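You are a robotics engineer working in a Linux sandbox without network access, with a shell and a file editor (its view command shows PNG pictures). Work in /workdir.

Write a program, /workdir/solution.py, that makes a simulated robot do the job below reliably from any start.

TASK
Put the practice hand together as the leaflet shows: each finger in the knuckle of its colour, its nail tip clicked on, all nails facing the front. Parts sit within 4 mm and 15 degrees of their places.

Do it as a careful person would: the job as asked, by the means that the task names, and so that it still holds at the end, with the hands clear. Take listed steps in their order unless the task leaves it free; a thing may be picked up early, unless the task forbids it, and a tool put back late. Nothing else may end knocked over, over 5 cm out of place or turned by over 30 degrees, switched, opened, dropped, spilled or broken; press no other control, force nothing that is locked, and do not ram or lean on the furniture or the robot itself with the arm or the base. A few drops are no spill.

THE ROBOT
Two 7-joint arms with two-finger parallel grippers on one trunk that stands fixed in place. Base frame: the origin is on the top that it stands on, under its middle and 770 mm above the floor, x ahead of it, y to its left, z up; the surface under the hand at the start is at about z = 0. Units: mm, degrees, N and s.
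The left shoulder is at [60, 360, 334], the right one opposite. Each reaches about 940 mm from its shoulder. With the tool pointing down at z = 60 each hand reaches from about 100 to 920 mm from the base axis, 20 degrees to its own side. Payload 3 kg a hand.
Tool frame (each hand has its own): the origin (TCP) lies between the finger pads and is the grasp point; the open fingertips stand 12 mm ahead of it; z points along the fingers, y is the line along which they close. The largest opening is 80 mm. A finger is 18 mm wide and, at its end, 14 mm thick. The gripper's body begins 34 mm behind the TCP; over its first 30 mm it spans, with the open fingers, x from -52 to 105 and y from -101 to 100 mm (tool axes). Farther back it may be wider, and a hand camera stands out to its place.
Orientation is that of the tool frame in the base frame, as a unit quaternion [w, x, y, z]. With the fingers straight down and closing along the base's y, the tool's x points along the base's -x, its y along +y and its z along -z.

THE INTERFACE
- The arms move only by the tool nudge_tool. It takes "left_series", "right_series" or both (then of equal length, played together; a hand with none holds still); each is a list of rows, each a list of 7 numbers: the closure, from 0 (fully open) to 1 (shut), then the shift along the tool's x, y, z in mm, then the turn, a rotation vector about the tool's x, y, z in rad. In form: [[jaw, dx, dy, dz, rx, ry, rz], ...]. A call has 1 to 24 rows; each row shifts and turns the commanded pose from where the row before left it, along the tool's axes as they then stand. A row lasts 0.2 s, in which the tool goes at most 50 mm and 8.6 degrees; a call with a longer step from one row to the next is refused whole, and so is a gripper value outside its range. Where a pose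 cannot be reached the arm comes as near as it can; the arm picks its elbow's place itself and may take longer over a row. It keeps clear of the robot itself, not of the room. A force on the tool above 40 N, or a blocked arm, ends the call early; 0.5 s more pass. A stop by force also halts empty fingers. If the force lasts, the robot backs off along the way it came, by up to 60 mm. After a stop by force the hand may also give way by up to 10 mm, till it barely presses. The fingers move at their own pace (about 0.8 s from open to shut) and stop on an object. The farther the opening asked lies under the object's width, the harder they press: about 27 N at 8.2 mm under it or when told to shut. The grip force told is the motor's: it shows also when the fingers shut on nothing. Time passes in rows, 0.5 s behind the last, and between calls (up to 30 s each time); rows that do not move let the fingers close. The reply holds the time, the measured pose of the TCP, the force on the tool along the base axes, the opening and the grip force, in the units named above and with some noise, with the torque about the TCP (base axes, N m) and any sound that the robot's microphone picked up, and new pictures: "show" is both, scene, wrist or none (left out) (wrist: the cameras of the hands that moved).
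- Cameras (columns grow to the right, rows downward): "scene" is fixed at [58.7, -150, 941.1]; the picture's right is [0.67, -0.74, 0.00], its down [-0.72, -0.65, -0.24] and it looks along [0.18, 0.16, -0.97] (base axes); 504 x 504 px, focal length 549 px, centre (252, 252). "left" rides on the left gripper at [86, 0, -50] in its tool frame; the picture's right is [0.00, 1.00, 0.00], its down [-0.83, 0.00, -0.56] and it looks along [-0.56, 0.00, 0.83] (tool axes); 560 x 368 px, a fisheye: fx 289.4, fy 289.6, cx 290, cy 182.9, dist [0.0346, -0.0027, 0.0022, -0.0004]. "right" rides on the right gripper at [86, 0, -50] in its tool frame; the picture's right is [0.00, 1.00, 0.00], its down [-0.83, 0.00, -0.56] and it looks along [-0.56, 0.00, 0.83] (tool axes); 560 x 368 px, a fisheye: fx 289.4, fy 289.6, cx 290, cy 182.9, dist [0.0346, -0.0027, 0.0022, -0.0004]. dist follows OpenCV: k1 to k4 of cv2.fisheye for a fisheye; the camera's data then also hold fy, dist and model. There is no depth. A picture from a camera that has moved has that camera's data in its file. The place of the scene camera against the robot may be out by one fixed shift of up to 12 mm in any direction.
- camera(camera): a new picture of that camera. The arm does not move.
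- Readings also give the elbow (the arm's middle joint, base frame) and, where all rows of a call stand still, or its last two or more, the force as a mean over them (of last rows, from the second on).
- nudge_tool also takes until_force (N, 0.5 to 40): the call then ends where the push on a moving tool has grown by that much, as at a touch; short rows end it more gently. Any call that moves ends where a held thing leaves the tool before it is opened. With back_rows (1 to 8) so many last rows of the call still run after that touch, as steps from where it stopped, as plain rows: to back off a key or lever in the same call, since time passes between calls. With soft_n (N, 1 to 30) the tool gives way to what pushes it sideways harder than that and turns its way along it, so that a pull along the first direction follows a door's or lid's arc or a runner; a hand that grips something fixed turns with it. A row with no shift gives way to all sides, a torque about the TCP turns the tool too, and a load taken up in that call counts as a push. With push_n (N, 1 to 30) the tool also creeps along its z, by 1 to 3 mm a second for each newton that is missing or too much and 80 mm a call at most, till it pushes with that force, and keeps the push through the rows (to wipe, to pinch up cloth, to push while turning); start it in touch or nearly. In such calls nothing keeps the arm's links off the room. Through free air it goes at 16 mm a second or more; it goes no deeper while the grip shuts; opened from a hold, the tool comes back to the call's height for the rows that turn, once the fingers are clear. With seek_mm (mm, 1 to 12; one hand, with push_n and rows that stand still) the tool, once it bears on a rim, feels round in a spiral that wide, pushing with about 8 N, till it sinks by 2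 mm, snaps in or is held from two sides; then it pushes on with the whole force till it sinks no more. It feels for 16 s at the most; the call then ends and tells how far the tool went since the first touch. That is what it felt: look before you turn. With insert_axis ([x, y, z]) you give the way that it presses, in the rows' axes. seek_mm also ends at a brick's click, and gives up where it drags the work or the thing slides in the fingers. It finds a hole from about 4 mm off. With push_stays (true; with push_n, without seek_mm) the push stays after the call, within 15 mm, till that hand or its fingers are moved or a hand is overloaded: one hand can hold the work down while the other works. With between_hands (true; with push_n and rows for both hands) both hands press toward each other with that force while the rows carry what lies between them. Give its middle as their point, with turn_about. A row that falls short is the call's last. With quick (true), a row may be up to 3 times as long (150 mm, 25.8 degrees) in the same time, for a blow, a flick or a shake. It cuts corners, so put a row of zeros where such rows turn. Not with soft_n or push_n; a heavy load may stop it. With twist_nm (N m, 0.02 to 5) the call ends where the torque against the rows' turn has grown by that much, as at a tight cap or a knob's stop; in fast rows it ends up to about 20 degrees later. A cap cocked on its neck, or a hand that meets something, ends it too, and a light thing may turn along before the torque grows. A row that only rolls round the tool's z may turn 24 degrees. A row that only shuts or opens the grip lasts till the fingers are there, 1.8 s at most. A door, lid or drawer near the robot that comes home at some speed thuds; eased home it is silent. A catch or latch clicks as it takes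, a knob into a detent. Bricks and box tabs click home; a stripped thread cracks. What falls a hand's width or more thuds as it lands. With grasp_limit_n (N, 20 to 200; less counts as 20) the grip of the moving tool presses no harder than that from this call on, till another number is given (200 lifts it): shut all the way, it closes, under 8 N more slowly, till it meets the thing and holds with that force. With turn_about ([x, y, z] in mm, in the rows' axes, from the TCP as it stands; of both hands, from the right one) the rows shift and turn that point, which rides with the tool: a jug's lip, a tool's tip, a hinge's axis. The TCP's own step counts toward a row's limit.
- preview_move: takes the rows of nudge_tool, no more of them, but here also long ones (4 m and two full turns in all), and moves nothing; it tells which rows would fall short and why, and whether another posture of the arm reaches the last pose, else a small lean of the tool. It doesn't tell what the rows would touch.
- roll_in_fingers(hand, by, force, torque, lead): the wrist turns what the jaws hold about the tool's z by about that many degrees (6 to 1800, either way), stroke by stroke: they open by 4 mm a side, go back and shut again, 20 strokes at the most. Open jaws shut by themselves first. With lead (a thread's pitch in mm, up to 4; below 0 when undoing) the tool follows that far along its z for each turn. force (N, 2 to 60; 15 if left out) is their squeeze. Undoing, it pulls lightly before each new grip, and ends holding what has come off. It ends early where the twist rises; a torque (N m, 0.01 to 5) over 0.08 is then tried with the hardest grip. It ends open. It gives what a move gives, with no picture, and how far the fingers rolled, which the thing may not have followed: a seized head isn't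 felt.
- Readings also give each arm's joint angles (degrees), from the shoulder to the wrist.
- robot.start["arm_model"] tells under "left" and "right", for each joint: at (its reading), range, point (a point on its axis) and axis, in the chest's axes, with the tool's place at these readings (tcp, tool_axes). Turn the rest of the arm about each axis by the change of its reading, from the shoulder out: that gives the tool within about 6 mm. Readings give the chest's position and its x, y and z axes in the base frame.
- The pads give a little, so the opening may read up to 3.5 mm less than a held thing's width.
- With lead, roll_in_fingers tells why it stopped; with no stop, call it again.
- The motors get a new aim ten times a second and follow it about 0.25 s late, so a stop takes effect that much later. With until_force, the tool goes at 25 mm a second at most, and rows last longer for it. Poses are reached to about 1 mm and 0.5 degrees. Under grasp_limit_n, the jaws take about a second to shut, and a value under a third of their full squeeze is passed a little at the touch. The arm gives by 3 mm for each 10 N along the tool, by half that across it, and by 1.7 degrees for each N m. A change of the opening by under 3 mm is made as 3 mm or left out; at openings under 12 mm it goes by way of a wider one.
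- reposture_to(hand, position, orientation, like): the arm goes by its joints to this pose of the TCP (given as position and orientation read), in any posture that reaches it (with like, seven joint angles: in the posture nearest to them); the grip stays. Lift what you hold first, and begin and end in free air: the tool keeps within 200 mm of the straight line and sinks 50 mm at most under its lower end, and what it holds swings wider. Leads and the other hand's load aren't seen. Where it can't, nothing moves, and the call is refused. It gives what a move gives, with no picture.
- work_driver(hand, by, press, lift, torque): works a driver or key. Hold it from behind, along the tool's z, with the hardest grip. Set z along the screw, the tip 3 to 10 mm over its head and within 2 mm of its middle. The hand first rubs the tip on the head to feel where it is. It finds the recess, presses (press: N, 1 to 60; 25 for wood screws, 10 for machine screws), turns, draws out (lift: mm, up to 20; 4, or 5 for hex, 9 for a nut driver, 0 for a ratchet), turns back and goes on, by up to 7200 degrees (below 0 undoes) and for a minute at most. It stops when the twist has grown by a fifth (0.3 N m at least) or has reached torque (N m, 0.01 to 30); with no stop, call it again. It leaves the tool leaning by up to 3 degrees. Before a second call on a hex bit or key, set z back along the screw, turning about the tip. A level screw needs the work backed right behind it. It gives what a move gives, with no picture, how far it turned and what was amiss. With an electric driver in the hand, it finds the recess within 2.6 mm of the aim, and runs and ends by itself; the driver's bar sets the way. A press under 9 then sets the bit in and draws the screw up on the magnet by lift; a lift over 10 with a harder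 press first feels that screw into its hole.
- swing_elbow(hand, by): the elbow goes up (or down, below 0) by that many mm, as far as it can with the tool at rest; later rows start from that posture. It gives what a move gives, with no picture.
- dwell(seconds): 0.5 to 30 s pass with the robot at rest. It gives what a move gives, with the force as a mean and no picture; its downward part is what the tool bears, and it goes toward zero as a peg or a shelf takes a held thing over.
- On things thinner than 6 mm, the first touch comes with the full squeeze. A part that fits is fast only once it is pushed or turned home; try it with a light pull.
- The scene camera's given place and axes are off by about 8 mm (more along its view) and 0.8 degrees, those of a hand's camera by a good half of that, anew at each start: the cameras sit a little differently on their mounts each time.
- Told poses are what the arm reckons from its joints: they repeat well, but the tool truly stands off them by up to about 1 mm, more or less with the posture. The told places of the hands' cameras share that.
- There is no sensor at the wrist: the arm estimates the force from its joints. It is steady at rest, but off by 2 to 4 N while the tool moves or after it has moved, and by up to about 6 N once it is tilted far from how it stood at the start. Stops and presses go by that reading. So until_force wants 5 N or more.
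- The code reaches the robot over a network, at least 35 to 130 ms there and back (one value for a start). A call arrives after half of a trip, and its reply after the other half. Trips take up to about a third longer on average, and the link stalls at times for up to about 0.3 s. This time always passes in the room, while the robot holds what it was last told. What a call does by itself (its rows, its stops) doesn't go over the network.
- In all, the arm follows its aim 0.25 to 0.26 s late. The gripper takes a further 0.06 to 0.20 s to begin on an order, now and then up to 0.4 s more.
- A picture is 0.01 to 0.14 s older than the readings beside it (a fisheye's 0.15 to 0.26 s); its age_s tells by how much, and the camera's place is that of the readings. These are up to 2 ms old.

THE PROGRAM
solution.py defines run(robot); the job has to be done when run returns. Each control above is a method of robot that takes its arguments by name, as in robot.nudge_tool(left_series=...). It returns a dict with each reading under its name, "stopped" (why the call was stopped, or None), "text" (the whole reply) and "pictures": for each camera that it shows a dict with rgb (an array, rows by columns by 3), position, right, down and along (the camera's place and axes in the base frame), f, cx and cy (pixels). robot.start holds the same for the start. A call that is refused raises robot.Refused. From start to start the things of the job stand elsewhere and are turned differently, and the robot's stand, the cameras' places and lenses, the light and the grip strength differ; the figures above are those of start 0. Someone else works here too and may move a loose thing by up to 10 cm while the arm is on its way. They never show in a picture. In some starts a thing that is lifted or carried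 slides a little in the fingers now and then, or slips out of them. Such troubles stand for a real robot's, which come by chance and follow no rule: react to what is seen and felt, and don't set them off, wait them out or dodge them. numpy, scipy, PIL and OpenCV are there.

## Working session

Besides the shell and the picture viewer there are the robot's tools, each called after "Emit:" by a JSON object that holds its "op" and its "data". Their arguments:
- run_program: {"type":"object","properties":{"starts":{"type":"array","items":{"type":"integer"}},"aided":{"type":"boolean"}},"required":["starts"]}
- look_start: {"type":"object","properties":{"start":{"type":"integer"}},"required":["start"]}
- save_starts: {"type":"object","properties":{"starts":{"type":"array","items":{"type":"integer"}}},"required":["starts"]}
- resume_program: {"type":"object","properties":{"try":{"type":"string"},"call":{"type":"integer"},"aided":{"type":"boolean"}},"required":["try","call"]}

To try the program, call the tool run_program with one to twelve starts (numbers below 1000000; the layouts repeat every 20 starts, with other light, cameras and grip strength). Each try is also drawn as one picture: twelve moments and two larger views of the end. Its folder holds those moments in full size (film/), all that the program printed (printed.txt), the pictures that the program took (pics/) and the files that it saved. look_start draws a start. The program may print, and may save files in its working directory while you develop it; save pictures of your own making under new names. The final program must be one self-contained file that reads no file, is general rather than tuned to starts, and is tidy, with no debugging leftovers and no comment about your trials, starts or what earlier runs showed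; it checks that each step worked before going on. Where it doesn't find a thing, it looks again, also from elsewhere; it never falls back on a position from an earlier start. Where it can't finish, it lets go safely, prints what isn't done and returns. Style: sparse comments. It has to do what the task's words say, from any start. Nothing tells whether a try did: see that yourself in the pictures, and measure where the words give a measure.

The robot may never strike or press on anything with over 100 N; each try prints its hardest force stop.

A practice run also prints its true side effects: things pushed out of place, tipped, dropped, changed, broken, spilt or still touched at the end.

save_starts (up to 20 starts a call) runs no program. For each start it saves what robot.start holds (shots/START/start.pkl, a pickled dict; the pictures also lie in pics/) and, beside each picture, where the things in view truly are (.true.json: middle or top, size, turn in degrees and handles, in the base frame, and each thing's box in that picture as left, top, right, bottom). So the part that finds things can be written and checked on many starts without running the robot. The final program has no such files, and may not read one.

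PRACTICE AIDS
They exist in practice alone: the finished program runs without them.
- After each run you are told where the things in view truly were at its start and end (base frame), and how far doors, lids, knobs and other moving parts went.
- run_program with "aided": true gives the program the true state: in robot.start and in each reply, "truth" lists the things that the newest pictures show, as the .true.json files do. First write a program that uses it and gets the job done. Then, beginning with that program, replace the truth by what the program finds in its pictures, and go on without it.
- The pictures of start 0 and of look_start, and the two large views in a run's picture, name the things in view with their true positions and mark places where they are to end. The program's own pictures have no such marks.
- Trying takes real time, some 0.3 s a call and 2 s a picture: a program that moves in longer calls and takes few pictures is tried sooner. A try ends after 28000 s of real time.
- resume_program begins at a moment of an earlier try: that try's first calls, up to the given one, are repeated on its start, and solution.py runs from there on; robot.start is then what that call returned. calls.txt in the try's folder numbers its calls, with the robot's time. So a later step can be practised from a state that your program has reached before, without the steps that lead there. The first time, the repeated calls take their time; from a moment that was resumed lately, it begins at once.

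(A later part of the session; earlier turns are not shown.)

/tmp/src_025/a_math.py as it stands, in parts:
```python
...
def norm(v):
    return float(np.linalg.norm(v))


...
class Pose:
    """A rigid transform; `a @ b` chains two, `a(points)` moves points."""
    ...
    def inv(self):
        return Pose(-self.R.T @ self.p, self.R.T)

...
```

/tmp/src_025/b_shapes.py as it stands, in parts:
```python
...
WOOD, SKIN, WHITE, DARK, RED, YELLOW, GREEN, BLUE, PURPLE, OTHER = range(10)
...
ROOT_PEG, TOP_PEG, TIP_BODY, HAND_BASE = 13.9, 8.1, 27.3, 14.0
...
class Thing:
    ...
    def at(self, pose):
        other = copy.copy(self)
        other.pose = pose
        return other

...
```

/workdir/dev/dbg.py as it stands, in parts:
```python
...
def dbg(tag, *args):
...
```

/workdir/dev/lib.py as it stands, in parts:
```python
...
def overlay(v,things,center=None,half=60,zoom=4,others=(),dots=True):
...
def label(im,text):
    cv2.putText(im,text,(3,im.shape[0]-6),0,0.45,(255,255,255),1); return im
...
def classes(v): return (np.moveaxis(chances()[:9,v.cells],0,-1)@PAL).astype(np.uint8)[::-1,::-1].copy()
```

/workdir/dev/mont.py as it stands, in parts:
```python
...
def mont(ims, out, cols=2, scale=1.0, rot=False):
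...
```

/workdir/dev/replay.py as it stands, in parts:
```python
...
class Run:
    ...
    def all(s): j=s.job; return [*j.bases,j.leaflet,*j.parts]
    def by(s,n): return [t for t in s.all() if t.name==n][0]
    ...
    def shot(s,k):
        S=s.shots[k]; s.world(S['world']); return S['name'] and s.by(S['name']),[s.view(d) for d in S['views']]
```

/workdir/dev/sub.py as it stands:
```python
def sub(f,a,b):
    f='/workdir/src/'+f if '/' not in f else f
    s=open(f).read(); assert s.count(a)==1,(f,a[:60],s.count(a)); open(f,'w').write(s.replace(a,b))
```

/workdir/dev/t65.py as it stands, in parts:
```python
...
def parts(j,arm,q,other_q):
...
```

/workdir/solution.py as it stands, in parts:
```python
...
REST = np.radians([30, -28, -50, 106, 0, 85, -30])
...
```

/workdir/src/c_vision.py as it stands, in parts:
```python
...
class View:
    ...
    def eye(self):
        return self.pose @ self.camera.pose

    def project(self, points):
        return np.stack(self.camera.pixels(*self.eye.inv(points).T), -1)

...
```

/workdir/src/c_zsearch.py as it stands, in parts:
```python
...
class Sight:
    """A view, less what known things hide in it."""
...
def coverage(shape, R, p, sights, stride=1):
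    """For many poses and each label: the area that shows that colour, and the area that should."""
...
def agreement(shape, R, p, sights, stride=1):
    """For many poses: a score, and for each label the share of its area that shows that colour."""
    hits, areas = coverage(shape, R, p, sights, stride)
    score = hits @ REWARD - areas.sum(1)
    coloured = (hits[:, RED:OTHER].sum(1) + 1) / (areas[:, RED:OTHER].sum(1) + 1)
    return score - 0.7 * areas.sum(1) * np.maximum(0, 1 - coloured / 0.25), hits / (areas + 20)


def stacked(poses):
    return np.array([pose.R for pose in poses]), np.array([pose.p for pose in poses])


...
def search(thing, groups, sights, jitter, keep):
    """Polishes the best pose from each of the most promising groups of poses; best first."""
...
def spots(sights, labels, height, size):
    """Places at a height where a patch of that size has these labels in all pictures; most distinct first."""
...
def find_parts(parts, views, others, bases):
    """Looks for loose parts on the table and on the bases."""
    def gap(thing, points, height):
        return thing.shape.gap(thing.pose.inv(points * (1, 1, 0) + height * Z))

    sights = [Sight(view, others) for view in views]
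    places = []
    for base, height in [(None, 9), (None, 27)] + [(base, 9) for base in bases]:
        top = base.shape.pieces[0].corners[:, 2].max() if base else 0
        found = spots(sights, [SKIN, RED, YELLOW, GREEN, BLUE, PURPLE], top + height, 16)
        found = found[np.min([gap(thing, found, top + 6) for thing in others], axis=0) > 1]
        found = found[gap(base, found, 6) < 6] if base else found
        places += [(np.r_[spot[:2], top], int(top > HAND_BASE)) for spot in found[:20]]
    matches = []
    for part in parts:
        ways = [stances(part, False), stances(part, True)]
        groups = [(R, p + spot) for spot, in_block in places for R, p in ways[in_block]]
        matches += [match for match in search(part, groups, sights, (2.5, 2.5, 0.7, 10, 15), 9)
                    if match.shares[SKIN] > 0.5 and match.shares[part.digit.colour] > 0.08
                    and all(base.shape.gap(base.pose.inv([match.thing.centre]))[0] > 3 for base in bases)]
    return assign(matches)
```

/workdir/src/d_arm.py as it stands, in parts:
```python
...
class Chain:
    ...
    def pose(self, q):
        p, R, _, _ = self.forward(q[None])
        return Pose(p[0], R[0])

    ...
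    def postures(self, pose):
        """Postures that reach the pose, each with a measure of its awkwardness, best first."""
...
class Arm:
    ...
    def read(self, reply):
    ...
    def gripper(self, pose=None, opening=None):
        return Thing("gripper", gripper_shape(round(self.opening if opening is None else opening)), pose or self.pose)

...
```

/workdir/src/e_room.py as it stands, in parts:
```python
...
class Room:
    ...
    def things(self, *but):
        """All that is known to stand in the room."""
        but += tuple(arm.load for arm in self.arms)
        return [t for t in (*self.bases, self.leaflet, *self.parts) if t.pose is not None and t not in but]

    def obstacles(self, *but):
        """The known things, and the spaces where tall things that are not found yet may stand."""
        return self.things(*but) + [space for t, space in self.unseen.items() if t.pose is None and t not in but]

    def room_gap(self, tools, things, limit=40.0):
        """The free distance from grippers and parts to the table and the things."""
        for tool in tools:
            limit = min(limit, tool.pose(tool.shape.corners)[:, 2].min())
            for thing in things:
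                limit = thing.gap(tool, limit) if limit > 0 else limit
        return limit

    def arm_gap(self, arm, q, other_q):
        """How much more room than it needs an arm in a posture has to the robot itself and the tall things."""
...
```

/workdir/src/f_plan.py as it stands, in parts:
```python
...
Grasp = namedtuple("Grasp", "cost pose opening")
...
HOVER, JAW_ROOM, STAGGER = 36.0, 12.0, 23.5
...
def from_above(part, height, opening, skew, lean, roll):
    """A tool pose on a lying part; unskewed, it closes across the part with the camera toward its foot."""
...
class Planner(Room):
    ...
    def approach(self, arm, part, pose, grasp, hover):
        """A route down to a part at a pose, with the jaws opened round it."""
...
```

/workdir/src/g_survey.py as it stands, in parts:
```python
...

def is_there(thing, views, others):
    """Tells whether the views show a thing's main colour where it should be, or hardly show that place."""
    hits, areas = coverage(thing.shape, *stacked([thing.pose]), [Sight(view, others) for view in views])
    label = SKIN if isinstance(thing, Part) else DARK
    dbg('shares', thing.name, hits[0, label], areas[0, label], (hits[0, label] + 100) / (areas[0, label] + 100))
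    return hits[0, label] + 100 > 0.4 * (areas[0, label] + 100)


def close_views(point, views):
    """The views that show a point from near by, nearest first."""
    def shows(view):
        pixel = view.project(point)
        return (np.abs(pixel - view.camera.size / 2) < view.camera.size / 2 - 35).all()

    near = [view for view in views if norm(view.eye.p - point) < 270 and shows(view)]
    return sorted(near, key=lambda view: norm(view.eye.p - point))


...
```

```bash
cd /workdir/dev && cat > t77.py <<'EOF'
from t65 import *
r=Run('028_start28'); j=r.job
r.shot(0); p=j.fingers[4]
low, high = (-ROOT_PEG, p.length + TOP_PEG)
for skew in (90,-90,75,105,-75,-105,45,-45,135,-135):
    op=high-low+JAW_ROOM+(6 if skew%90 else 0)
    for lean in (-28,-22,-16,-10,0,10,16,22,28,34):
        g=from_above(p,(low+high)/2,op,skew,lean,0)
        if g is None: continue
        tool=p.pose@g
        gap=j.room_gap([j.arms[0].gripper(tool,op)],j.obstacles(p),8)
        for arm in j.arms:
            ps_=arm.chain.postures(tool)
            if not ps_: continue
            gaps=[j.arm_gap(arm,q,REST) for _,q in ps_[:8]]; b=int(np.argmax(gaps))
            if gaps[b]>-6 and gap>0: print(skew,lean,arm.side,'room %.1f'%gap,'arm %.0f'%gaps[b],np.degrees(ps_[b][1]).round(),parts(j,arm,ps_[b][1],REST)[:95], bool(j.approach(arm,p,p.pose,Grasp(0,g,op),HOVER)))
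r=Run('028_start36'); j=r.job
for k,S in enumerate(r.shots):
    if k>115: print(k,S['tag'],S['world']['things'].get('index nail tip',[None])[0])
EOF
python3 t77.py; grep -v "  step\|shares\|^     " ../runs/028_start36/log.txt | sed -n '/trouble#116/,$p' | cut -c1-200 | head -70
```

```text
90 34 left room 0.2 arm -5 [-85. -50. 117. 166.  70.  64. -48.] link 8-31 75 post 8-12 75 grip 49 [ 60. 360. 135.  98.] 5 at [112.  -7. -74.] own 64 False
90 34 right room 0.2 arm -5 [53. 74. 32. 57.  1. 66. 67.] link 14-2 66 post 9-9 146 grip 2 [ 60. 360. 135.  98.] 5 at [112.  -7. -74.] own 123 False
-90 -28 right room 0.4 arm 21 [  53.   71.   32.   61.   -5.   61. -109.] link 14-2 50 post 9-10 148 grip 1 [ 60. 360.  90.  98.] 31 at [-53.  19. -44.] own 125 False
-90 -22 right room 0.6 arm 14 [ 47.  74.  44.  64. -25.  60. -98.] link 14-2 42 post 9-9 176 grip 1 [ 60. 360.  90.  98.] 24 at [-53.  19. -44.] own 126 True
-90 -16 right room 0.6 arm 6 [ 42.  79.  55.  66. -45.  62. -89.] link 18-2 31 post 9-9 198 grip 1 [ 60. 360.  90.  98.] 17 at [-53.  12. -47.] own 126 True
-75 -28 right room 0.6 arm 16 [ 45.  71.  40.  73. -13.  49. -92.] link 14-2 52 post 9-10 189 grip 1 [ 60. 360.  90.  98.] 26 at [-53.  19. -44.] own 128 True
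-75 -22 right room 0.6 arm 9 [ 46.  70.  40.  73. -20.  49. -86.] link 14-2 40 post 9-10 183 grip 1 [ 60. 360.  90.  98.] 19 at [-53.  19. -44.] own 128 True
-75 -16 right room 0.6 arm 3 [ 48.  69.  39.  73. -27.  49. -80.] link 14-2 29 post 9-10 176 grip 1 [ 60. 360.  90.  98.] 13 at [-53.  19. -44.] own 128 True
-105 -28 right room 0.6 arm 17 [  53.   83.   46.   44.  -23.   78. -116.] link 14-2 52 post 9-8 135 grip 1 [ 60. 360.  90.  98.] 27 at [-53. -19. -44.] own 115 True
-105 -22 right room 0.6 arm 10 [  50.   79.   47.   54.  -30.   71. -112.] link 14-3 38 post 9-9 155 grip 1 [ 60. 360.  90.  98.] 20 at [-53. -19. -44.] own 121 True
-105 -16 right room 0.6 arm 2 [  48.   77.   49.   60.  -38.   67. -106.] link 14-3 27 post 9-9 168 grip 1 [ 60. 360.  90.  98.] 14 at [-53. -19. -44.] own 124 True
45 34 left room 0.6 arm 0 [-101.  -50.  115.  168.   81.   73.  -30.] link 7-32 159 post 7-13 159 grip 49 [ 60. 360. 135.  98.] 10 at [112.  15. -74.] own 59 True
-45 -22 right room 0.6 arm -3 [ 44.  66.  39.  85. -28.  31. -51.] link 18-2 32 post 13-1 182 grip 0 [ 60. 360.  40.  98.] 7 at [-14.  98. -33.] own 129 False
135 28 right room 0.6 arm -4 [ 54.  59.  25.  88.  11.  25. 103.] link 14-2 25 post 9-11 151 grip 2 [ 60. 360. 135.  98.] 6 at [112. -15. -74.] own 129 False
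135 34 left room 0.6 arm 2 [ 100.  -49. -114.  169.  -83.   74.   28.] link 18-19 277 post 18-0 277 grip 49 [ 60. 360. 135.  98.] 12 at [112. -15. -74.] own -15 True
135 34 right room 0.6 arm 2 [69. 55.  8. 86. 50. 31. 76.] link 14-2 30 post 9-12 93 grip 2 [ 60. 360. 135.  98.] 12 at [112. -15. -74.] own 129 True
-135 -16 left room 0.6 arm -1 [-47.  30.  47. 163. 124. -13.  98.] link 18-19 334 post 18-0 334 grip 48 [ 60. 360.  90.  98.] 9 at [ -25. -103.  -70.] own 23 False
116 trouble None
117 survey None
118 trouble None
119 survey [380.16  40.06   8.29]
120 fit [380.67  40.32   9.25]
121 trouble [380.67  40.32   9.25]
122 survey None
123 trouble None
c562 t798 r700 trouble#116 the index nail tip slipped out @ assemble:1491 step:1505 insert:1617 take_over:1100 travel:1053 swing:929 call:890 read:875
c594 t847 r731 bases ['nail tip board', 'finger block', 'practice hand']
c594 t847 r732 either way [np.float32(20090.277), np.float32(-8417.336)]
c594 t847 r732 bases met 0.77
c617 t888 r758 calibrated 0.85 [array([-6.35, -0.47, -0.38,  0.34,  0.05,  0.11]), array([ 1.54, -1.86, -3.54, -0.66,  0.09,  0.18])]
c617 t888 r758 parts 0 1 0
c664 t967 r799 parts 0 1 0
c717 t1036 r843 parts 0 1 0
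c771 t1112 r888 parts 0 1 0
c792 t1143 r909 parts 0 1 0
c792 t1143 r909 confirm index nail tip 0.38 [290.  13. 200.]
c792 t1143 r909 survey#117 
c792 t1143 r909 trouble#118 no part that is due can be found and reached @ assemble:1491 step:1519
c826 t1199 r942 bases ['nail tip board', 'finger block', 'practice hand']
c826 t1199 r943 either way [np.float32(23115.145), np.float32(-8854.287)]
c826 t1199 r943 bases met 0.73
c849 t1236 r962 calibrated 0.83 [array([-6.88, -0.92, -0.26,  0.26,  0.12,  0.15]), array([ 2.17, -1.7 , -3.14, -0.61, -0.03,  0.26])]
c849 t1236 r963 confirm index nail tip 0.00 [386.  58.   9.]
c849 t1236 r963 parts 1 1 1
c857 t1250 r971 confirm index nail tip 0.93 [388.  57.   9.]
c857 t1250 r971 parts 1 1 0
c857 t1250 r971 survey#119 
c857 t1250 r971 fetch index nail tip right 2.26 False
c868 t1274 r985 fit#120 index nail tip 0.72 [ 0.9  -0.47  0.47  0.29 -0.78 -4.24]
c871 t1277 r989   !nudge_tool stopped in row 4 (right hand): the arm was blocked (forearm on something outside); the commanded pose is now the measured one []
c871 t1277 r989 trouble#121 the right arm was stopped: stopped in row 4 (right hand): the arm was blocked (forearm on something outside); the commanded pose is now the measured one @ assemble:1491 ste
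c900 t1321 r1018 bases ['nail tip board', 'finger block', 'practice hand']
c900 t1321 r1019 either way [np.float32(26170.27), np.float32(-16601.242)]
c900 t1321 r1019 bases met 0.71
c923 t1356 r1040 calibrated 0.84 [array([-6.49,  0.  , -0.73,  0.37,  0.06,  0.15]), array([ 1.22, -2.62, -2.7 , -0.79,  0.14,  0.2 ])]
c923 t1356 r1041 parts 0 1 0
c963 t1418 r1079 parts 0 1 0
c1006 t1470 r1117 parts 0 1 0
c1056 t1537 r1161 parts 0 1 0
c1077 t1570 r1182 parts 0 1 0
c1077 t1570 r1182 confirm index nail tip 0.37 [289.  14. 199.]
c1077 t1570 r1182 survey#122 
c1077 t1570 r1182 trouble#123 no part that is due can be found and reached @ assemble:1491 step:1519
c1077 t1570 r1182 end
```

```bash
cd /workdir/dev && cat > t78.py <<'EOF'
from t65 import *
r=Run('028_start36'); j=r.job
r.shot(120); p=r.by('index nail tip'); true=p.pose; print(true.R)
for k in (117,122):
    _,views=r.shot(k); c=true(p.shape.centre)
    others=j.things(p)+j.columns
    sights=[Sight(v,others) for v in views]
    ims=[]
    for v,s in zip(views,sights):
        px=v.project(c)
        if (np.abs(px-v.camera.size/2)<v.camera.size/2).all() and s.read(*s.eye.inv(c[None]).T.astype(np.float32))[1][0]: ims.append(label(overlay(v,[],c,30,3),'%.0f'%norm(v.eye.p-c)))
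    print(k,len(views),len(ims))
    if k==117: mont(ims,'/workdir/v/a.png',7)
    for n in (11,len(views)):
        sc,sh=agreement(p.shape,*stacked([true]),sights[:n]); print(n,sc,sh)
        for h in (9,27):
            f=spots(sights[:n],[SKIN, RED, YELLOW, GREEN, BLUE, PURPLE],h,16); d=np.linalg.norm(f[:,:2]-c[:2],axis=1); print('  ',h,len(f),d.argmin(),d.min())
EOF
python3 t78.py
```

```text
[[ 0.62  0.67  0.41]
 [-0.29 -0.3   0.91]
 [ 0.73 -0.68  0.01]]
117 40 18
11 [1893.62] [[0.   0.4  0.   0.06 0.   0.93 0.   0.   0.   0.  ]]
   9 41 0 8.307699271255549
   27 35 1 9.28287813339873
40 [6213.38] [[0.   0.45 0.   0.11 0.   0.93 0.   0.   0.   0.  ]]
   9 34 0 8.307699271255549
   27 30 10 9.28287813339873
122 38 17
11 [2159.38] [[0.   0.45 0.   0.08 0.   0.89 0.   0.   0.   0.  ]]
   9 27 0 5.37057872728289
   27 25 1 9.28287813339873
38 [5539.46] [[0.   0.44 0.   0.13 0.   0.87 0.   0.   0.   0.  ]]
   9 35 0 5.37057872728289
   27 27 6 11.01479848646559
```

View /workdir/v/a.png

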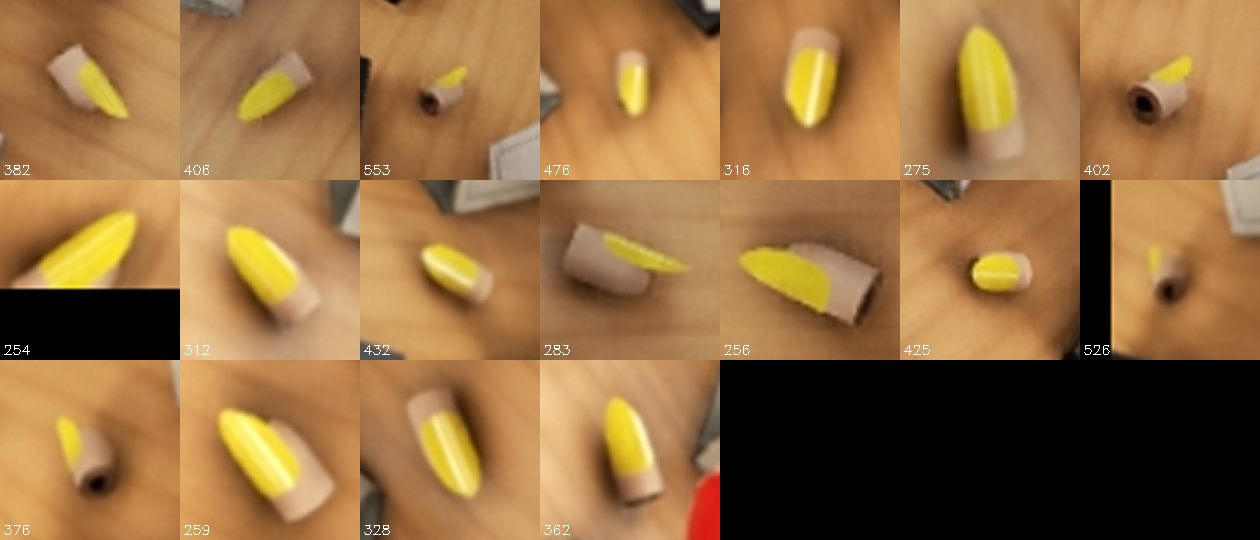

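```bash
cd /workdir && python3 - <<'EOF'
import glob,re,collections
vals=[]
for f in sorted(glob.glob('runs/02[68]*/log.txt')):
    L=open(f).read().split('\n')
    for i,l in enumerate(L):
        m=re.search(r'shares (.*?) ([\d.]+) ([\d.]+) (\d\.\d\d)',l)
        if m: vals.append((float(m[4]),m[1],m[2],m[3],f[5:16],l.split()[0],L[i-1].split()[3][:10],L[i+1].split()[3][:10] if len(L[i+1].split())>3 else ''))
vals.sort()
print(len(vals)); 
for v in vals[:40]: print(*v)
EOF
```

```text
1361
0.26 thumb nail tip 59.21 521.21 028_start31 c597 shares confirm
0.35 index nail tip 429.62 1392.15 028_start29 c699 shares shares
0.36 index nail tip 440.54 1391.57 028_start31 c597 shares shares
0.38 thumb nail tip 812.39 2287.09 028_start28 c679 seated#145 trouble#14
0.41 index finger 988.03 2562.90 028_start25 c190 seated#27 fetch
0.43 middle nail tip 528.30 1356.83 028_start29 c699 shares shares
0.43 middle nail tip 557.97 1438.47 028_start31 c597 shares shares
0.44 index finger 1060.46 2553.49 026_start25 c183 seated#27 fetch
0.44 thumb nail tip 887.61 2136.31 026_start21 c540 seated#110 shares
0.45 ring nail tip 503.63 1231.75 028_start31 c597 shares shares
0.46 ring finger 1248.64 2856.43 028_start37 c144 seated#18 fetch
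0.47 index nail tip 557.27 1296.38 026_start23 c538 shares shares
0.47 middle finger 1481.88 3273.86 028_start37 c110 seated#9 fetch
0.47 middle finger 406.13 987.16 028_start29 c699 shares shares
0.48 thumb nail tip 1076.90 2343.20 026_start24 c443 seated#100 fetch
0.49 index finger 449.46 1031.43 028_start29 c699 shares shares
0.49 practice hand 3901.43 8095.31 028_start31 c241 base#47 step
0.49 practice hand 3906.98 8095.31 028_start31 c255 base#51 step
0.49 practice hand 3921.78 8095.31 028_start31 c234 base#45 step
0.5 middle nail tip 730.34 1555.84 028_start36 c521 seated#111 fetch
0.5 practice hand 3974.32 8095.31 028_start31 c248 base#49 step
0.51 index finger 1459.89 2957.50 028_start37 c178 seated#27 fetch
0.52 index finger 1202.94 2428.96 026_start21 c184 seated#27 fetch
0.52 index nail tip 1011.48 2038.36 028_start30 c334 seated#72 fetch
0.52 index nail tip 1061.32 2115.64 028_start38 c338 seated#77 fetch
0.52 little finger 1263.62 2514.55 028_start37 c213 seated#36 trouble#37
0.52 thumb finger 1088.10 2202.32 026_start23 c253 seated#49 fetch
0.53 index finger 508.78 1051.11 028_start31 c597 shares shares
0.53 index nail tip 634.09 1287.83 028_start38 c511 shares shares
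0.53 middle nail tip 683.63 1366.51 026_start23 c538 shares shares
0.54 index nail tip 657.95 1291.13 026_start22 c482 shares shares
0.54 little nail tip 709.33 1393.79 028_start34 c421 seated#97 fetch
0.54 practice hand 13389.25 25096.71 028_start31 c227 base#43 step
0.54 thumb nail tip 1272.93 2448.46 028_start36 c449 seated#96 fetch
0.54 thumb nail tip 228.66 513.39 028_start29 c699 shares parts
0.55 index finger 1373.89 2601.58 028_start30 c185 seated#29 fetch
0.55 thumb nail tip 987.44 1868.52 028_start29 c689 seated#153 shares
0.56 middle finger 1552.00 2844.08 026_start21 c114 seated#9 fetch
0.56 practice hand 9509.90 17001.40 028_start31 c224 base#41 load#42
0.57 index finger 544.52 1032.87 028_start38 c511 shares shares
```

```bash
cd /workdir/dev && cat > t79.py <<'EOF'
from replay import *
ims=[]
for n,k in (('028_start25',27),('028_start28',145),('028_start37',18),('026_start24',100),('028_start36',111)):
    r=Run(n); j=r.job; p,views=r.shot(k); v=views[-1]
    a=overlay(v,[p],p.centre,50,3,j.things(p)); rgb=v.rgb
    v.rgb=classes(v)[::-1,::-1,::-1]; b=overlay(v,[p],p.centre,50,3,j.things(p)); v.rgb=rgb
    hits,areas=coverage(p.shape,*stacked([p.pose]),[Sight(v,j.things(p))]); print(n,k,p.name,hits[0].round(),areas[0].round())
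    ims.append((a,b))
mont([a for a,b in ims]+[b for a,b in ims],'/workdir/v/a.png',5)
EOF
python3 t79.py
```

```text
028_start25 27 index finger [  0. 988. 270.   0.   0. 159.   0.   0.   0.   0.] [   0. 2563.  359.    0.    0.  161.    0.    0.    0.    0.]
028_start28 145 thumb nail tip [  0. 812.   0.   0. 398.   0.   0.   0.   0.   0.] [   0. 2287.    0.    0.  492.    0.    0.    0.    0.    0.]
028_start37 18 ring finger [   0. 1249.  162.    0.    0.    0.    0.  145.    0.    0.] [   0. 2856.  373.    0.    0.    0.    0.  205.    0.    0.]
026_start24 100 thumb nail tip [   0. 1077.    0.    0.  375.    0.    0.    0.    0.    0.] [   0. 2343.    0.    0.  689.    0.    0.    0.    0.    0.]
028_start36 111 middle nail tip [  0. 730.   0.   0.   0.   0. 687.   0.   0.   0.] [   0. 1556.    0.    0.    0.    0.  831.    0.    0.    0.]
```

View /workdir/v/a.png

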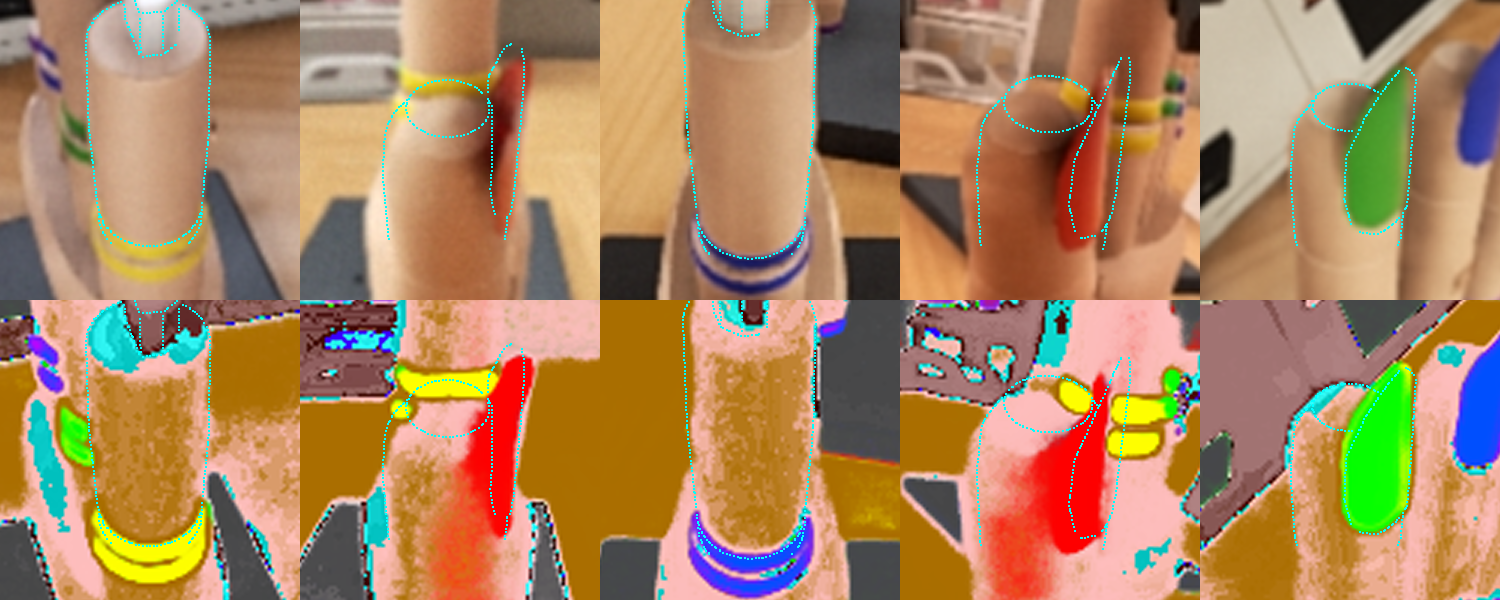

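```bash
cd /workdir/dev && cat > t80.py <<'EOF'
from replay import *
T=[];F=[]
def sh(p,pose,views,others):
    h,a=coverage(p.shape,*stacked([pose]),[Sight(v,others) for v in views]); c=p.digit.colour
    return (h[0,SKIN]+100)/(a[0,SKIN]+100),(h[0,c]+20)/(a[0,c]+20),a[0,c]
for d in sorted(glob.glob('/workdir/runs/02[68]*')):
    r=Run(d.split('/')[-1]); j=r.job
    for k,S in enumerate(r.shots):
        if S['tag'] not in('seated','fit','survey'): continue
        p,views=r.shot(k); n=d[-11:]
        if S['tag']=='survey':
            for p in j.parts:
                if p.pose and p.seated: T.append((*sh(p,p.pose,close_views(p.centre,views),j.things(p)),'survey',n,k,p.name))
                if not p.seated and (not p.is_tip or j.fingers[j.tips.index(p)].seated):
                    q=j.hand.pose@p.seat; F.append((*sh(p,q,close_views(q(p.shape.centre),views),j.things(p)),'survey',n,k,p.name))
            continue
        if S['tag']=='fit' and any(a.load for a in j.arms): continue
        T.append((*sh(p,p.pose,views[:1],j.things(p)),S['tag'],n,k,p.name))
        if S['tag']=='fit': F.append((*sh(p,Pose(p.pose.p+(25,10,0),p.pose.R),views[:1],j.things(p)),S['tag'],n,k,p.name))
pickle.dump((T,F),open('/tmp/tf.pkl','wb'))
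f=lambda t:'%.2f %.2f %.0f %s %s %d %s'%t
print(len(T),len(F))
print('true, low skin');[print(' ',f(t)) for t in sorted(T)[:6]]
print('true, low colour');[print(' ',f(t)) for t in sorted(T,key=lambda t:t[1])[:14]]
print('false');[print(' ',f(t)) for t in sorted(F,key=lambda t:-min(t[0],t[1]))[:22]]
print('false passing old test',sum(t[0]>0.4 for t in F))
EOF
python3 t80.py
```

```text
543 412
true, low skin
  0.38 0.82 492 seated 028_start28 145 thumb nail tip
  0.41 0.99 161 seated 028_start25 27 index finger
  0.44 0.97 160 seated 026_start25 27 index finger
  0.44 0.69 628 seated 026_start21 110 thumb nail tip
  0.46 0.73 205 seated 028_start37 18 ring finger
  0.47 0.70 183 seated 028_start37 9 middle finger
true, low colour
  0.68 0.07 475 seated 028_start31 141 thumb nail tip
  0.84 0.34 43 fit 026_start26 182 little nail tip
  0.73 0.39 174 survey 028_start31 60 middle finger
  0.89 0.42 54 fit 026_start26 99 little nail tip
  0.76 0.42 590 survey 028_start31 150 little nail tip
  0.90 0.42 34 fit 028_start34 39 thumb finger
  0.68 0.42 807 seated 026_start26 84 thumb nail tip
  0.77 0.44 30 fit 028_start29 45 middle finger
  0.54 0.45 491 seated 028_start34 97 little nail tip
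  0.71 0.45 297 survey 026_start21 50 ring finger
  0.68 0.47 204 survey 026_start21 50 middle finger
  0.78 0.47 711 seated 028_start31 79 middle nail tip
  0.61 0.47 720 seated 028_start38 103 thumb nail tip
  0.81 0.48 55 survey 028_start30 88 middle finger
false
  1.00 1.00 0 fit 028_start25 37 thumb finger
  0.91 0.90 2 fit 028_start28 68 thumb finger
  0.39 0.48 22 fit 028_start28 24 ring finger
  0.35 0.34 38 fit 028_start36 112 index nail tip
  0.33 0.38 33 fit 026_start35 112 little nail tip
  0.32 0.46 23 fit 028_start28 57 little finger
  0.32 0.49 22 fit 028_start31 12 ring finger
  0.32 0.48 22 fit 026_start24 12 ring finger
  0.32 0.47 23 fit 028_start31 36 little finger
  0.31 0.54 17 fit 028_start30 21 index finger
  0.35 0.31 45 fit 026_start26 182 little nail tip
  0.30 0.41 33 fit 028_start27 39 thumb finger
  0.30 0.55 16 fit 028_start31 23 index finger
  0.30 0.48 22 fit 028_start25 10 ring finger
  0.30 0.48 22 fit 026_start25 10 ring finger
  0.30 0.49 21 fit 026_start26 10 ring finger
  0.29 0.47 22 fit 026_start23 28 little finger
  0.29 0.47 22 fit 026_start26 28 little finger
  0.29 0.54 17 fit 028_start32 22 index finger
  0.29 0.46 23 fit 026_start21 28 little finger
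  0.30 0.29 50 fit 026_start35 110 little nail tip
  0.29 0.47 23 fit 028_start33 28 little finger
false passing old test 180
```

```bash
cd /workdir/dev && python3 - <<'EOF'
from sub import sub
s=open('../src/g_survey.py').read()
a=s.index('def is_there'); b=s.index('def close_views')
s=s[:a]+'''def is_there(thing, views, others):
    """Tells whether the views show a thing's colours where it should be, or hardly show that place."""
    hits, areas = coverage(thing.shape, *stacked([thing.pose]), [Sight(view, others) for view in views])
    tests = [(SKIN, 100, 0.28), (thing.digit.colour, 20, 0.3)] if isinstance(thing, Part) else [(DARK, 100, 0.4)]
    dbg('shares', thing.name, *[(hits[0, label] + trust) / (areas[0, label] + trust) for label, trust, _ in tests])
    return all(hits[0, label] + trust > least * (areas[0, label] + trust) for label, trust, least in tests)


'''+s[b:]
open('../src/g_survey.py','w').write(s)
sub('c_zsearch.py','''                    if match.shares[SKIN] > 0.5 and match.shares[part.digit.colour] > 0.08
''','''                    if match.shares[SKIN] > max(0.25, 0.6 - match.shares[part.digit.colour])
                    and match.shares[part.digit.colour] > 0.08
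''')
EOF
grep -v "  step\|shares\|^     \|confirm\| turn " ../runs/028_start31/log.txt | sed -n '/seated#38/,$p' | cut -c1-170 | sed 's/stopped in row \([0-9]*\) (\(.\)[a-z]* hand): the force on the tool changed.*/force \1 \2/' | head -75
```

```text
(no output)
```

```bash
cd /workdir/dev && cat > lg.sh <<'EOF'
#!/bin/sh
# lg.sh run from-pattern lines
grep -v "  step\|shares\|^     \|confirm\| turn \|  swing\|  swung" /workdir/runs/$1*/log.txt | sed -n "/$2/,\$p" | sed 's/ r[0-9]* / /; s/stopped in row \([0-9]*\) (\(.\)[a-z]* hand): the force on the tool changed[^[]*/force \1 \2 /; s/  */ /g' | cut -c1-${4:-150} | head -$3
EOF
sh lg.sh 028_start31 'seated#3[0-9]' 90
```

```text
c202 t288 seated#35 index finger
c203 t289 fetch little finger right 0.96 True
c210 t306 fit#36 little finger 0.83 [ 0.31 -0.19 -0.21 0.2 0.17 2.68]
c214 t312 grip -0.90 [-0.08 -0.11 -0.43] [-0.6 1.4 0.8]
c218 t316 load#37 little finger 0.73 [ 0.03 -0.02 0.04 0.23 0. 0.72]
c221 t319 load#38 little finger 0.74 [ 0.1 -0.02 -0.12 0.29 -0.19 -1.47]
c221 t319 base#39 practice hand 0.76 [-0.45 0.29 -0. 0. 0. -0.08]
c224 t324 load#40 little finger 0.71 [ 0.07 -0.04 -0.12 0.15 -0.02 -0.43]
c224 t324 base#41 practice hand 0.71 [ 0.2 -0.05 -0. 0. 0. -0.04]
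c227 t327 load#42 little finger 0.68 [ 0.1 -0.05 -0.17 0.14 -0.08 -1.62]
c227 t327 base#43 practice hand 0.70 [ 0.05 -0.02 -0. 0. 0. 0. ]
c231 t331 down 12.47 [-0.04 -0.87 12.47 -0.1 0.07 0.04] [-0.9 1. -0.3] False
c234 t333 load#44 little finger 0.68 [ 0.09 -0.04 -0.14 0.06 -0.1 -2.46]
c234 t333 base#45 practice hand 0.64 [ 0.01 -0.53 -0. 0. 0. -0.09]
c238 t337 down 12.57 [ 0.08 -0.16 12.57 -0.05 -0.01 -0.22] [-0.9 0.1 -0.4] False
c241 t338 load#46 little finger 0.71 [ 0.04 -0.03 -0.09 0.11 0.06 -0.31]
c241 t338 base#47 practice hand 0.66 [-0.31 0.4 -0. 0. 0. 0.14]
c245 t343 down 12.76 [-0.02 -0.14 12.76 -0.11 0.08 0.24] [-1.8 0.6 -0.8] False
c248 t345 load#48 little finger 0.73 [ 0.03 -0.02 -0.08 0.16 0.08 -0.14]
c248 t345 base#49 practice hand 0.68 [-0.16 0.04 -0. 0. 0. -0.02]
c252 t349 down 13.19 [-0.2 -0.62 13.2 -0.16 0.19 0.38] [-1. -0.8 0. ] False
c255 t351 load#50 little finger 0.71 [ 0.09 0.03 -0.16 0.24 -0.11 -0.77]
c255 t351 base#51 practice hand 0.67 [ 0.12 -0.35 -0. -0. 0. 0.1 ]
c259 t358 down 0.13 [ 0.1 -0.32 0.13 -0.06 0.26 0.04] [1.9 1.1 0.5] True
c264 t362 seated#52 little finger
c265 t363 fetch thumb finger left 1.34 True
c275 t382 fit#53 thumb finger 0.69 [ 1.64 0.04 -0.69 0.11 -0.5 0.48]
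c279 t388 grip -0.60 [ 0.16 0.22 -0.57] [ 0.5 -0.1 2.6]
c283 t392 load#54 thumb finger 0.74 [ 0.09 -0.04 0.22 -0.08 0.08 -4.76]
c287 t397 load#55 thumb finger 0.69 [ 0.05 0.02 0.31 0.06 -0.02 -4.5 ]
c287 t397 base#56 practice hand 0.67 [-0.76 0.8 -0. -0. 0. -0.64]
c290 t404 load#57 thumb finger 0.68 [ 0.16 -0.01 0.18 -0.01 -0.2 -5.03]
c290 t404 base#58 practice hand 0.51 [ 0.32 -0.24 -0. -0. -0. -0.3 ]
c290 t404 trouble#59 the place of the thumb finger is not where it was @ assemble:1491 step:1505 insert:1622
c318 t442 bases ['nail tip board', 'practice hand', 'finger block']
c318 t442 either way [np.float32(20324.469), np.float32(-16815.012)]
c318 t442 bases met 0.74
c324 t454 calibrated 0.84 [array([ 5.02, -4.44, 6.46, -0.17, -0.02, -0.21]), array([ 0.1 , 0.31, -2.92, 0.08, -0.02, -0.4 ])]
c324 t454 survey#60 
c330 t465 load#61 thumb finger 0.70 [ 0.09 0.03 0.36 -0.02 -0.08 -5.32]
c330 t465 base#62 practice hand 0.75 [-0.55 0.5 -0. -0. 0. -0.34]
c333 t472 load#63 thumb finger 0.67 [ 0.1 0.03 0.37 -0.06 -0.1 -4.48]
c333 t472 base#64 practice hand 0.61 [ 0.83 0.03 -0. -0. -0. -0.12]
c336 t474 load#65 thumb finger 0.69 [ 0.12 -0.01 0.31 -0.06 -0.03 -5.29]
c336 t474 base#66 practice hand 0.59 [ 0.51 0.49 -0. -0. -0. 0.12]
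c340 t480 down 1.21 [-0.67 0.49 1.21 0.05 0.05 -0.13] [ 1.4 -0.6 3. ] True
c345 t485 seated#67 thumb finger
c346 t487 fetch middle nail tip left 1.13 True
c354 t503 fit#68 middle nail tip 0.81 [-0.03 -0.07 0.13 -0.17 -0.11 -0.34]
c358 t508 grip -0.50 [-0.06 0.34 0.2 ] [-0.7 0.2 3.4]
c362 t512 load#69 middle nail tip 0.78 [-0.04 0.32 0.53 -0.17 0.22 -1.77]
c365 t516 load#70 middle nail tip 0.79 [-0.04 0.46 0.34 -0.14 0.2 -1.18]
c365 t516 base#71 practice hand 0.77 [-0.58 -0.01 -0. 0. 0. 0.37]
c365 t516 base#72 middle finger 0.79 [ 0.18 0.15 -0.01 0.08 0.13 0.8 ]
c368 t518 load#73 middle nail tip 0.78 [-0.05 0.48 0.38 -0.18 0.21 -0.97]
c368 t518 base#74 practice hand 0.80 [-0.04 0.07 -0. 0. -0. 0.08]
c368 t518 base#75 middle finger 0.79 [0.23 0.17 0.04 0.09 0.21 0.88]
c371 t520 load#76 middle nail tip 0.82 [-0.08 0.47 0.41 -0.17 0.25 -1.02]
c371 t520 base#77 practice hand 0.81 [ 0.02 0.06 -0. 0. -0. 0.02]
c371 t520 base#78 middle finger 0.79 [0.16 0.1 0.13 0.11 0.19 1.25]
c375 t527 !nudge_tool ['heard: snap']
c375 t527 down -0.27 [ 0.74 -1.31 -0.29 0.06 0.27 0.04] [-0.4 2.1 13.5] True
c380 t531 seated#79 middle nail tip
c381 t532 fetch ring nail tip left 0.94 True
c388 t547 fit#80 ring nail tip 0.83 [-0.04 0.17 -0.03 0.26 -0.09 2.15]
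c392 t553 grip -0.40 [ 0.23 0.25 -0.09] [0.7 0.3 2.2]
c396 t557 load#81 ring nail tip 0.78 [-0.07 0.44 0.36 -0.06 0.24 -0.99]
c399 t560 load#82 ring nail tip 0.84 [-0.1 0.53 0.25 -0.06 0.43 -0.62]
c399 t560 base#83 practice hand 0.85 [ 0.06 -0.21 -0. -0. 0. -0.11]
c399 t560 base#84 ring finger 0.77 [-0.45 -0.07 0.02 0.13 -0.62 0.28]
c402 t564 load#85 ring nail tip 0.86 [-0.07 0.51 0.22 -0.08 0.34 -0.88]
c402 t564 base#86 practice hand 0.85 [ 0.01 0.05 -0. 0. 0. -0.03]
c402 t564 base#87 ring finger 0.80 [-0.52 -0.09 0.05 0.1 -0.74 1.15]
c405 t566 load#88 ring nail tip 0.84 [-0.07 0.5 0.27 -0.09 0.3 -1.02]
c405 t566 base#89 practice hand 0.85 [-0.1 -0.06 -0. 0. 0. 0.01]
c405 t566 base#90 ring finger 0.79 [-0.47 -0.04 0.18 0.02 -0.77 1.53]
c409 t572 !nudge_tool ['heard: snap']
c409 t572 down -0.54 [ 0.66 -0.61 -0.55 0.15 0.21 -0.2 ] [-1.3 1.5 11.7] True
c414 t577 seated#91 ring nail tip
c415 t578 fetch index nail tip left 0.49 True
c422 t593 fit#92 index nail tip 0.81 [-0.16 -0.18 -0.43 0. 0.1 -2.97]
c426 t599 grip -0.20 [0.21 0.81 0.41] [0.6 0.1 1.9]
c430 t603 load#93 index nail tip 0.77 [-0.05 0.38 0.65 -0.08 0.15 -0.65]
c433 t606 load#94 index nail tip 0.83 [ 0.01 0.54 0.53 -0.15 0.03 0.06]
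c433 t606 base#95 practice hand 0.84 [ 0.33 0.11 -0. 0. -0. 0.02]
c433 t606 base#96 index finger 0.74 [ 0.39 -0.04 0. -0.14 0.19 0.37]
c436 t611 load#97 index nail tip 0.68 [-0.02 0.36 0.55 -0.11 0.09 -1.42]
c436 t611 base#98 practice hand 0.81 [ 0.08 -0.02 -0. 0. -0. 0.01]
c436 t611 base#99 index finger 0.73 [0.43 0.04 0.12 0.35 0.57 2.38]
c439 t613 load#100 index nail tip 0.73 [-0.01 0.36 0.49 -0.11 0.12 -1.08]
```

```bash
cd /workdir/dev && cat > t81.py <<'EOF'
from replay import *
n=sys.argv[1]; r=Run(n); j=r.job; ims=[]
for k in map(int,sys.argv[3:]):
    p,views=r.shot(k); v=views[-1]; arm=v.arm; L=arm.load
    c=(j.hand.pose@L.seat).p if L else p.centre
    ims.append(label(overlay(v,[p]+([L.at(v.pose@arm.hold)] if L and L is not p else []),c,int(sys.argv[2]),480/2/int(sys.argv[2]),[t for t in j.things(p)]),'%s %d'%(n,k)))
mont(ims,'/workdir/v/a.png',3)
EOF
python3 t81.py 028_start31 80 39 43 45 56 58 66
```

```text
(no output)
```

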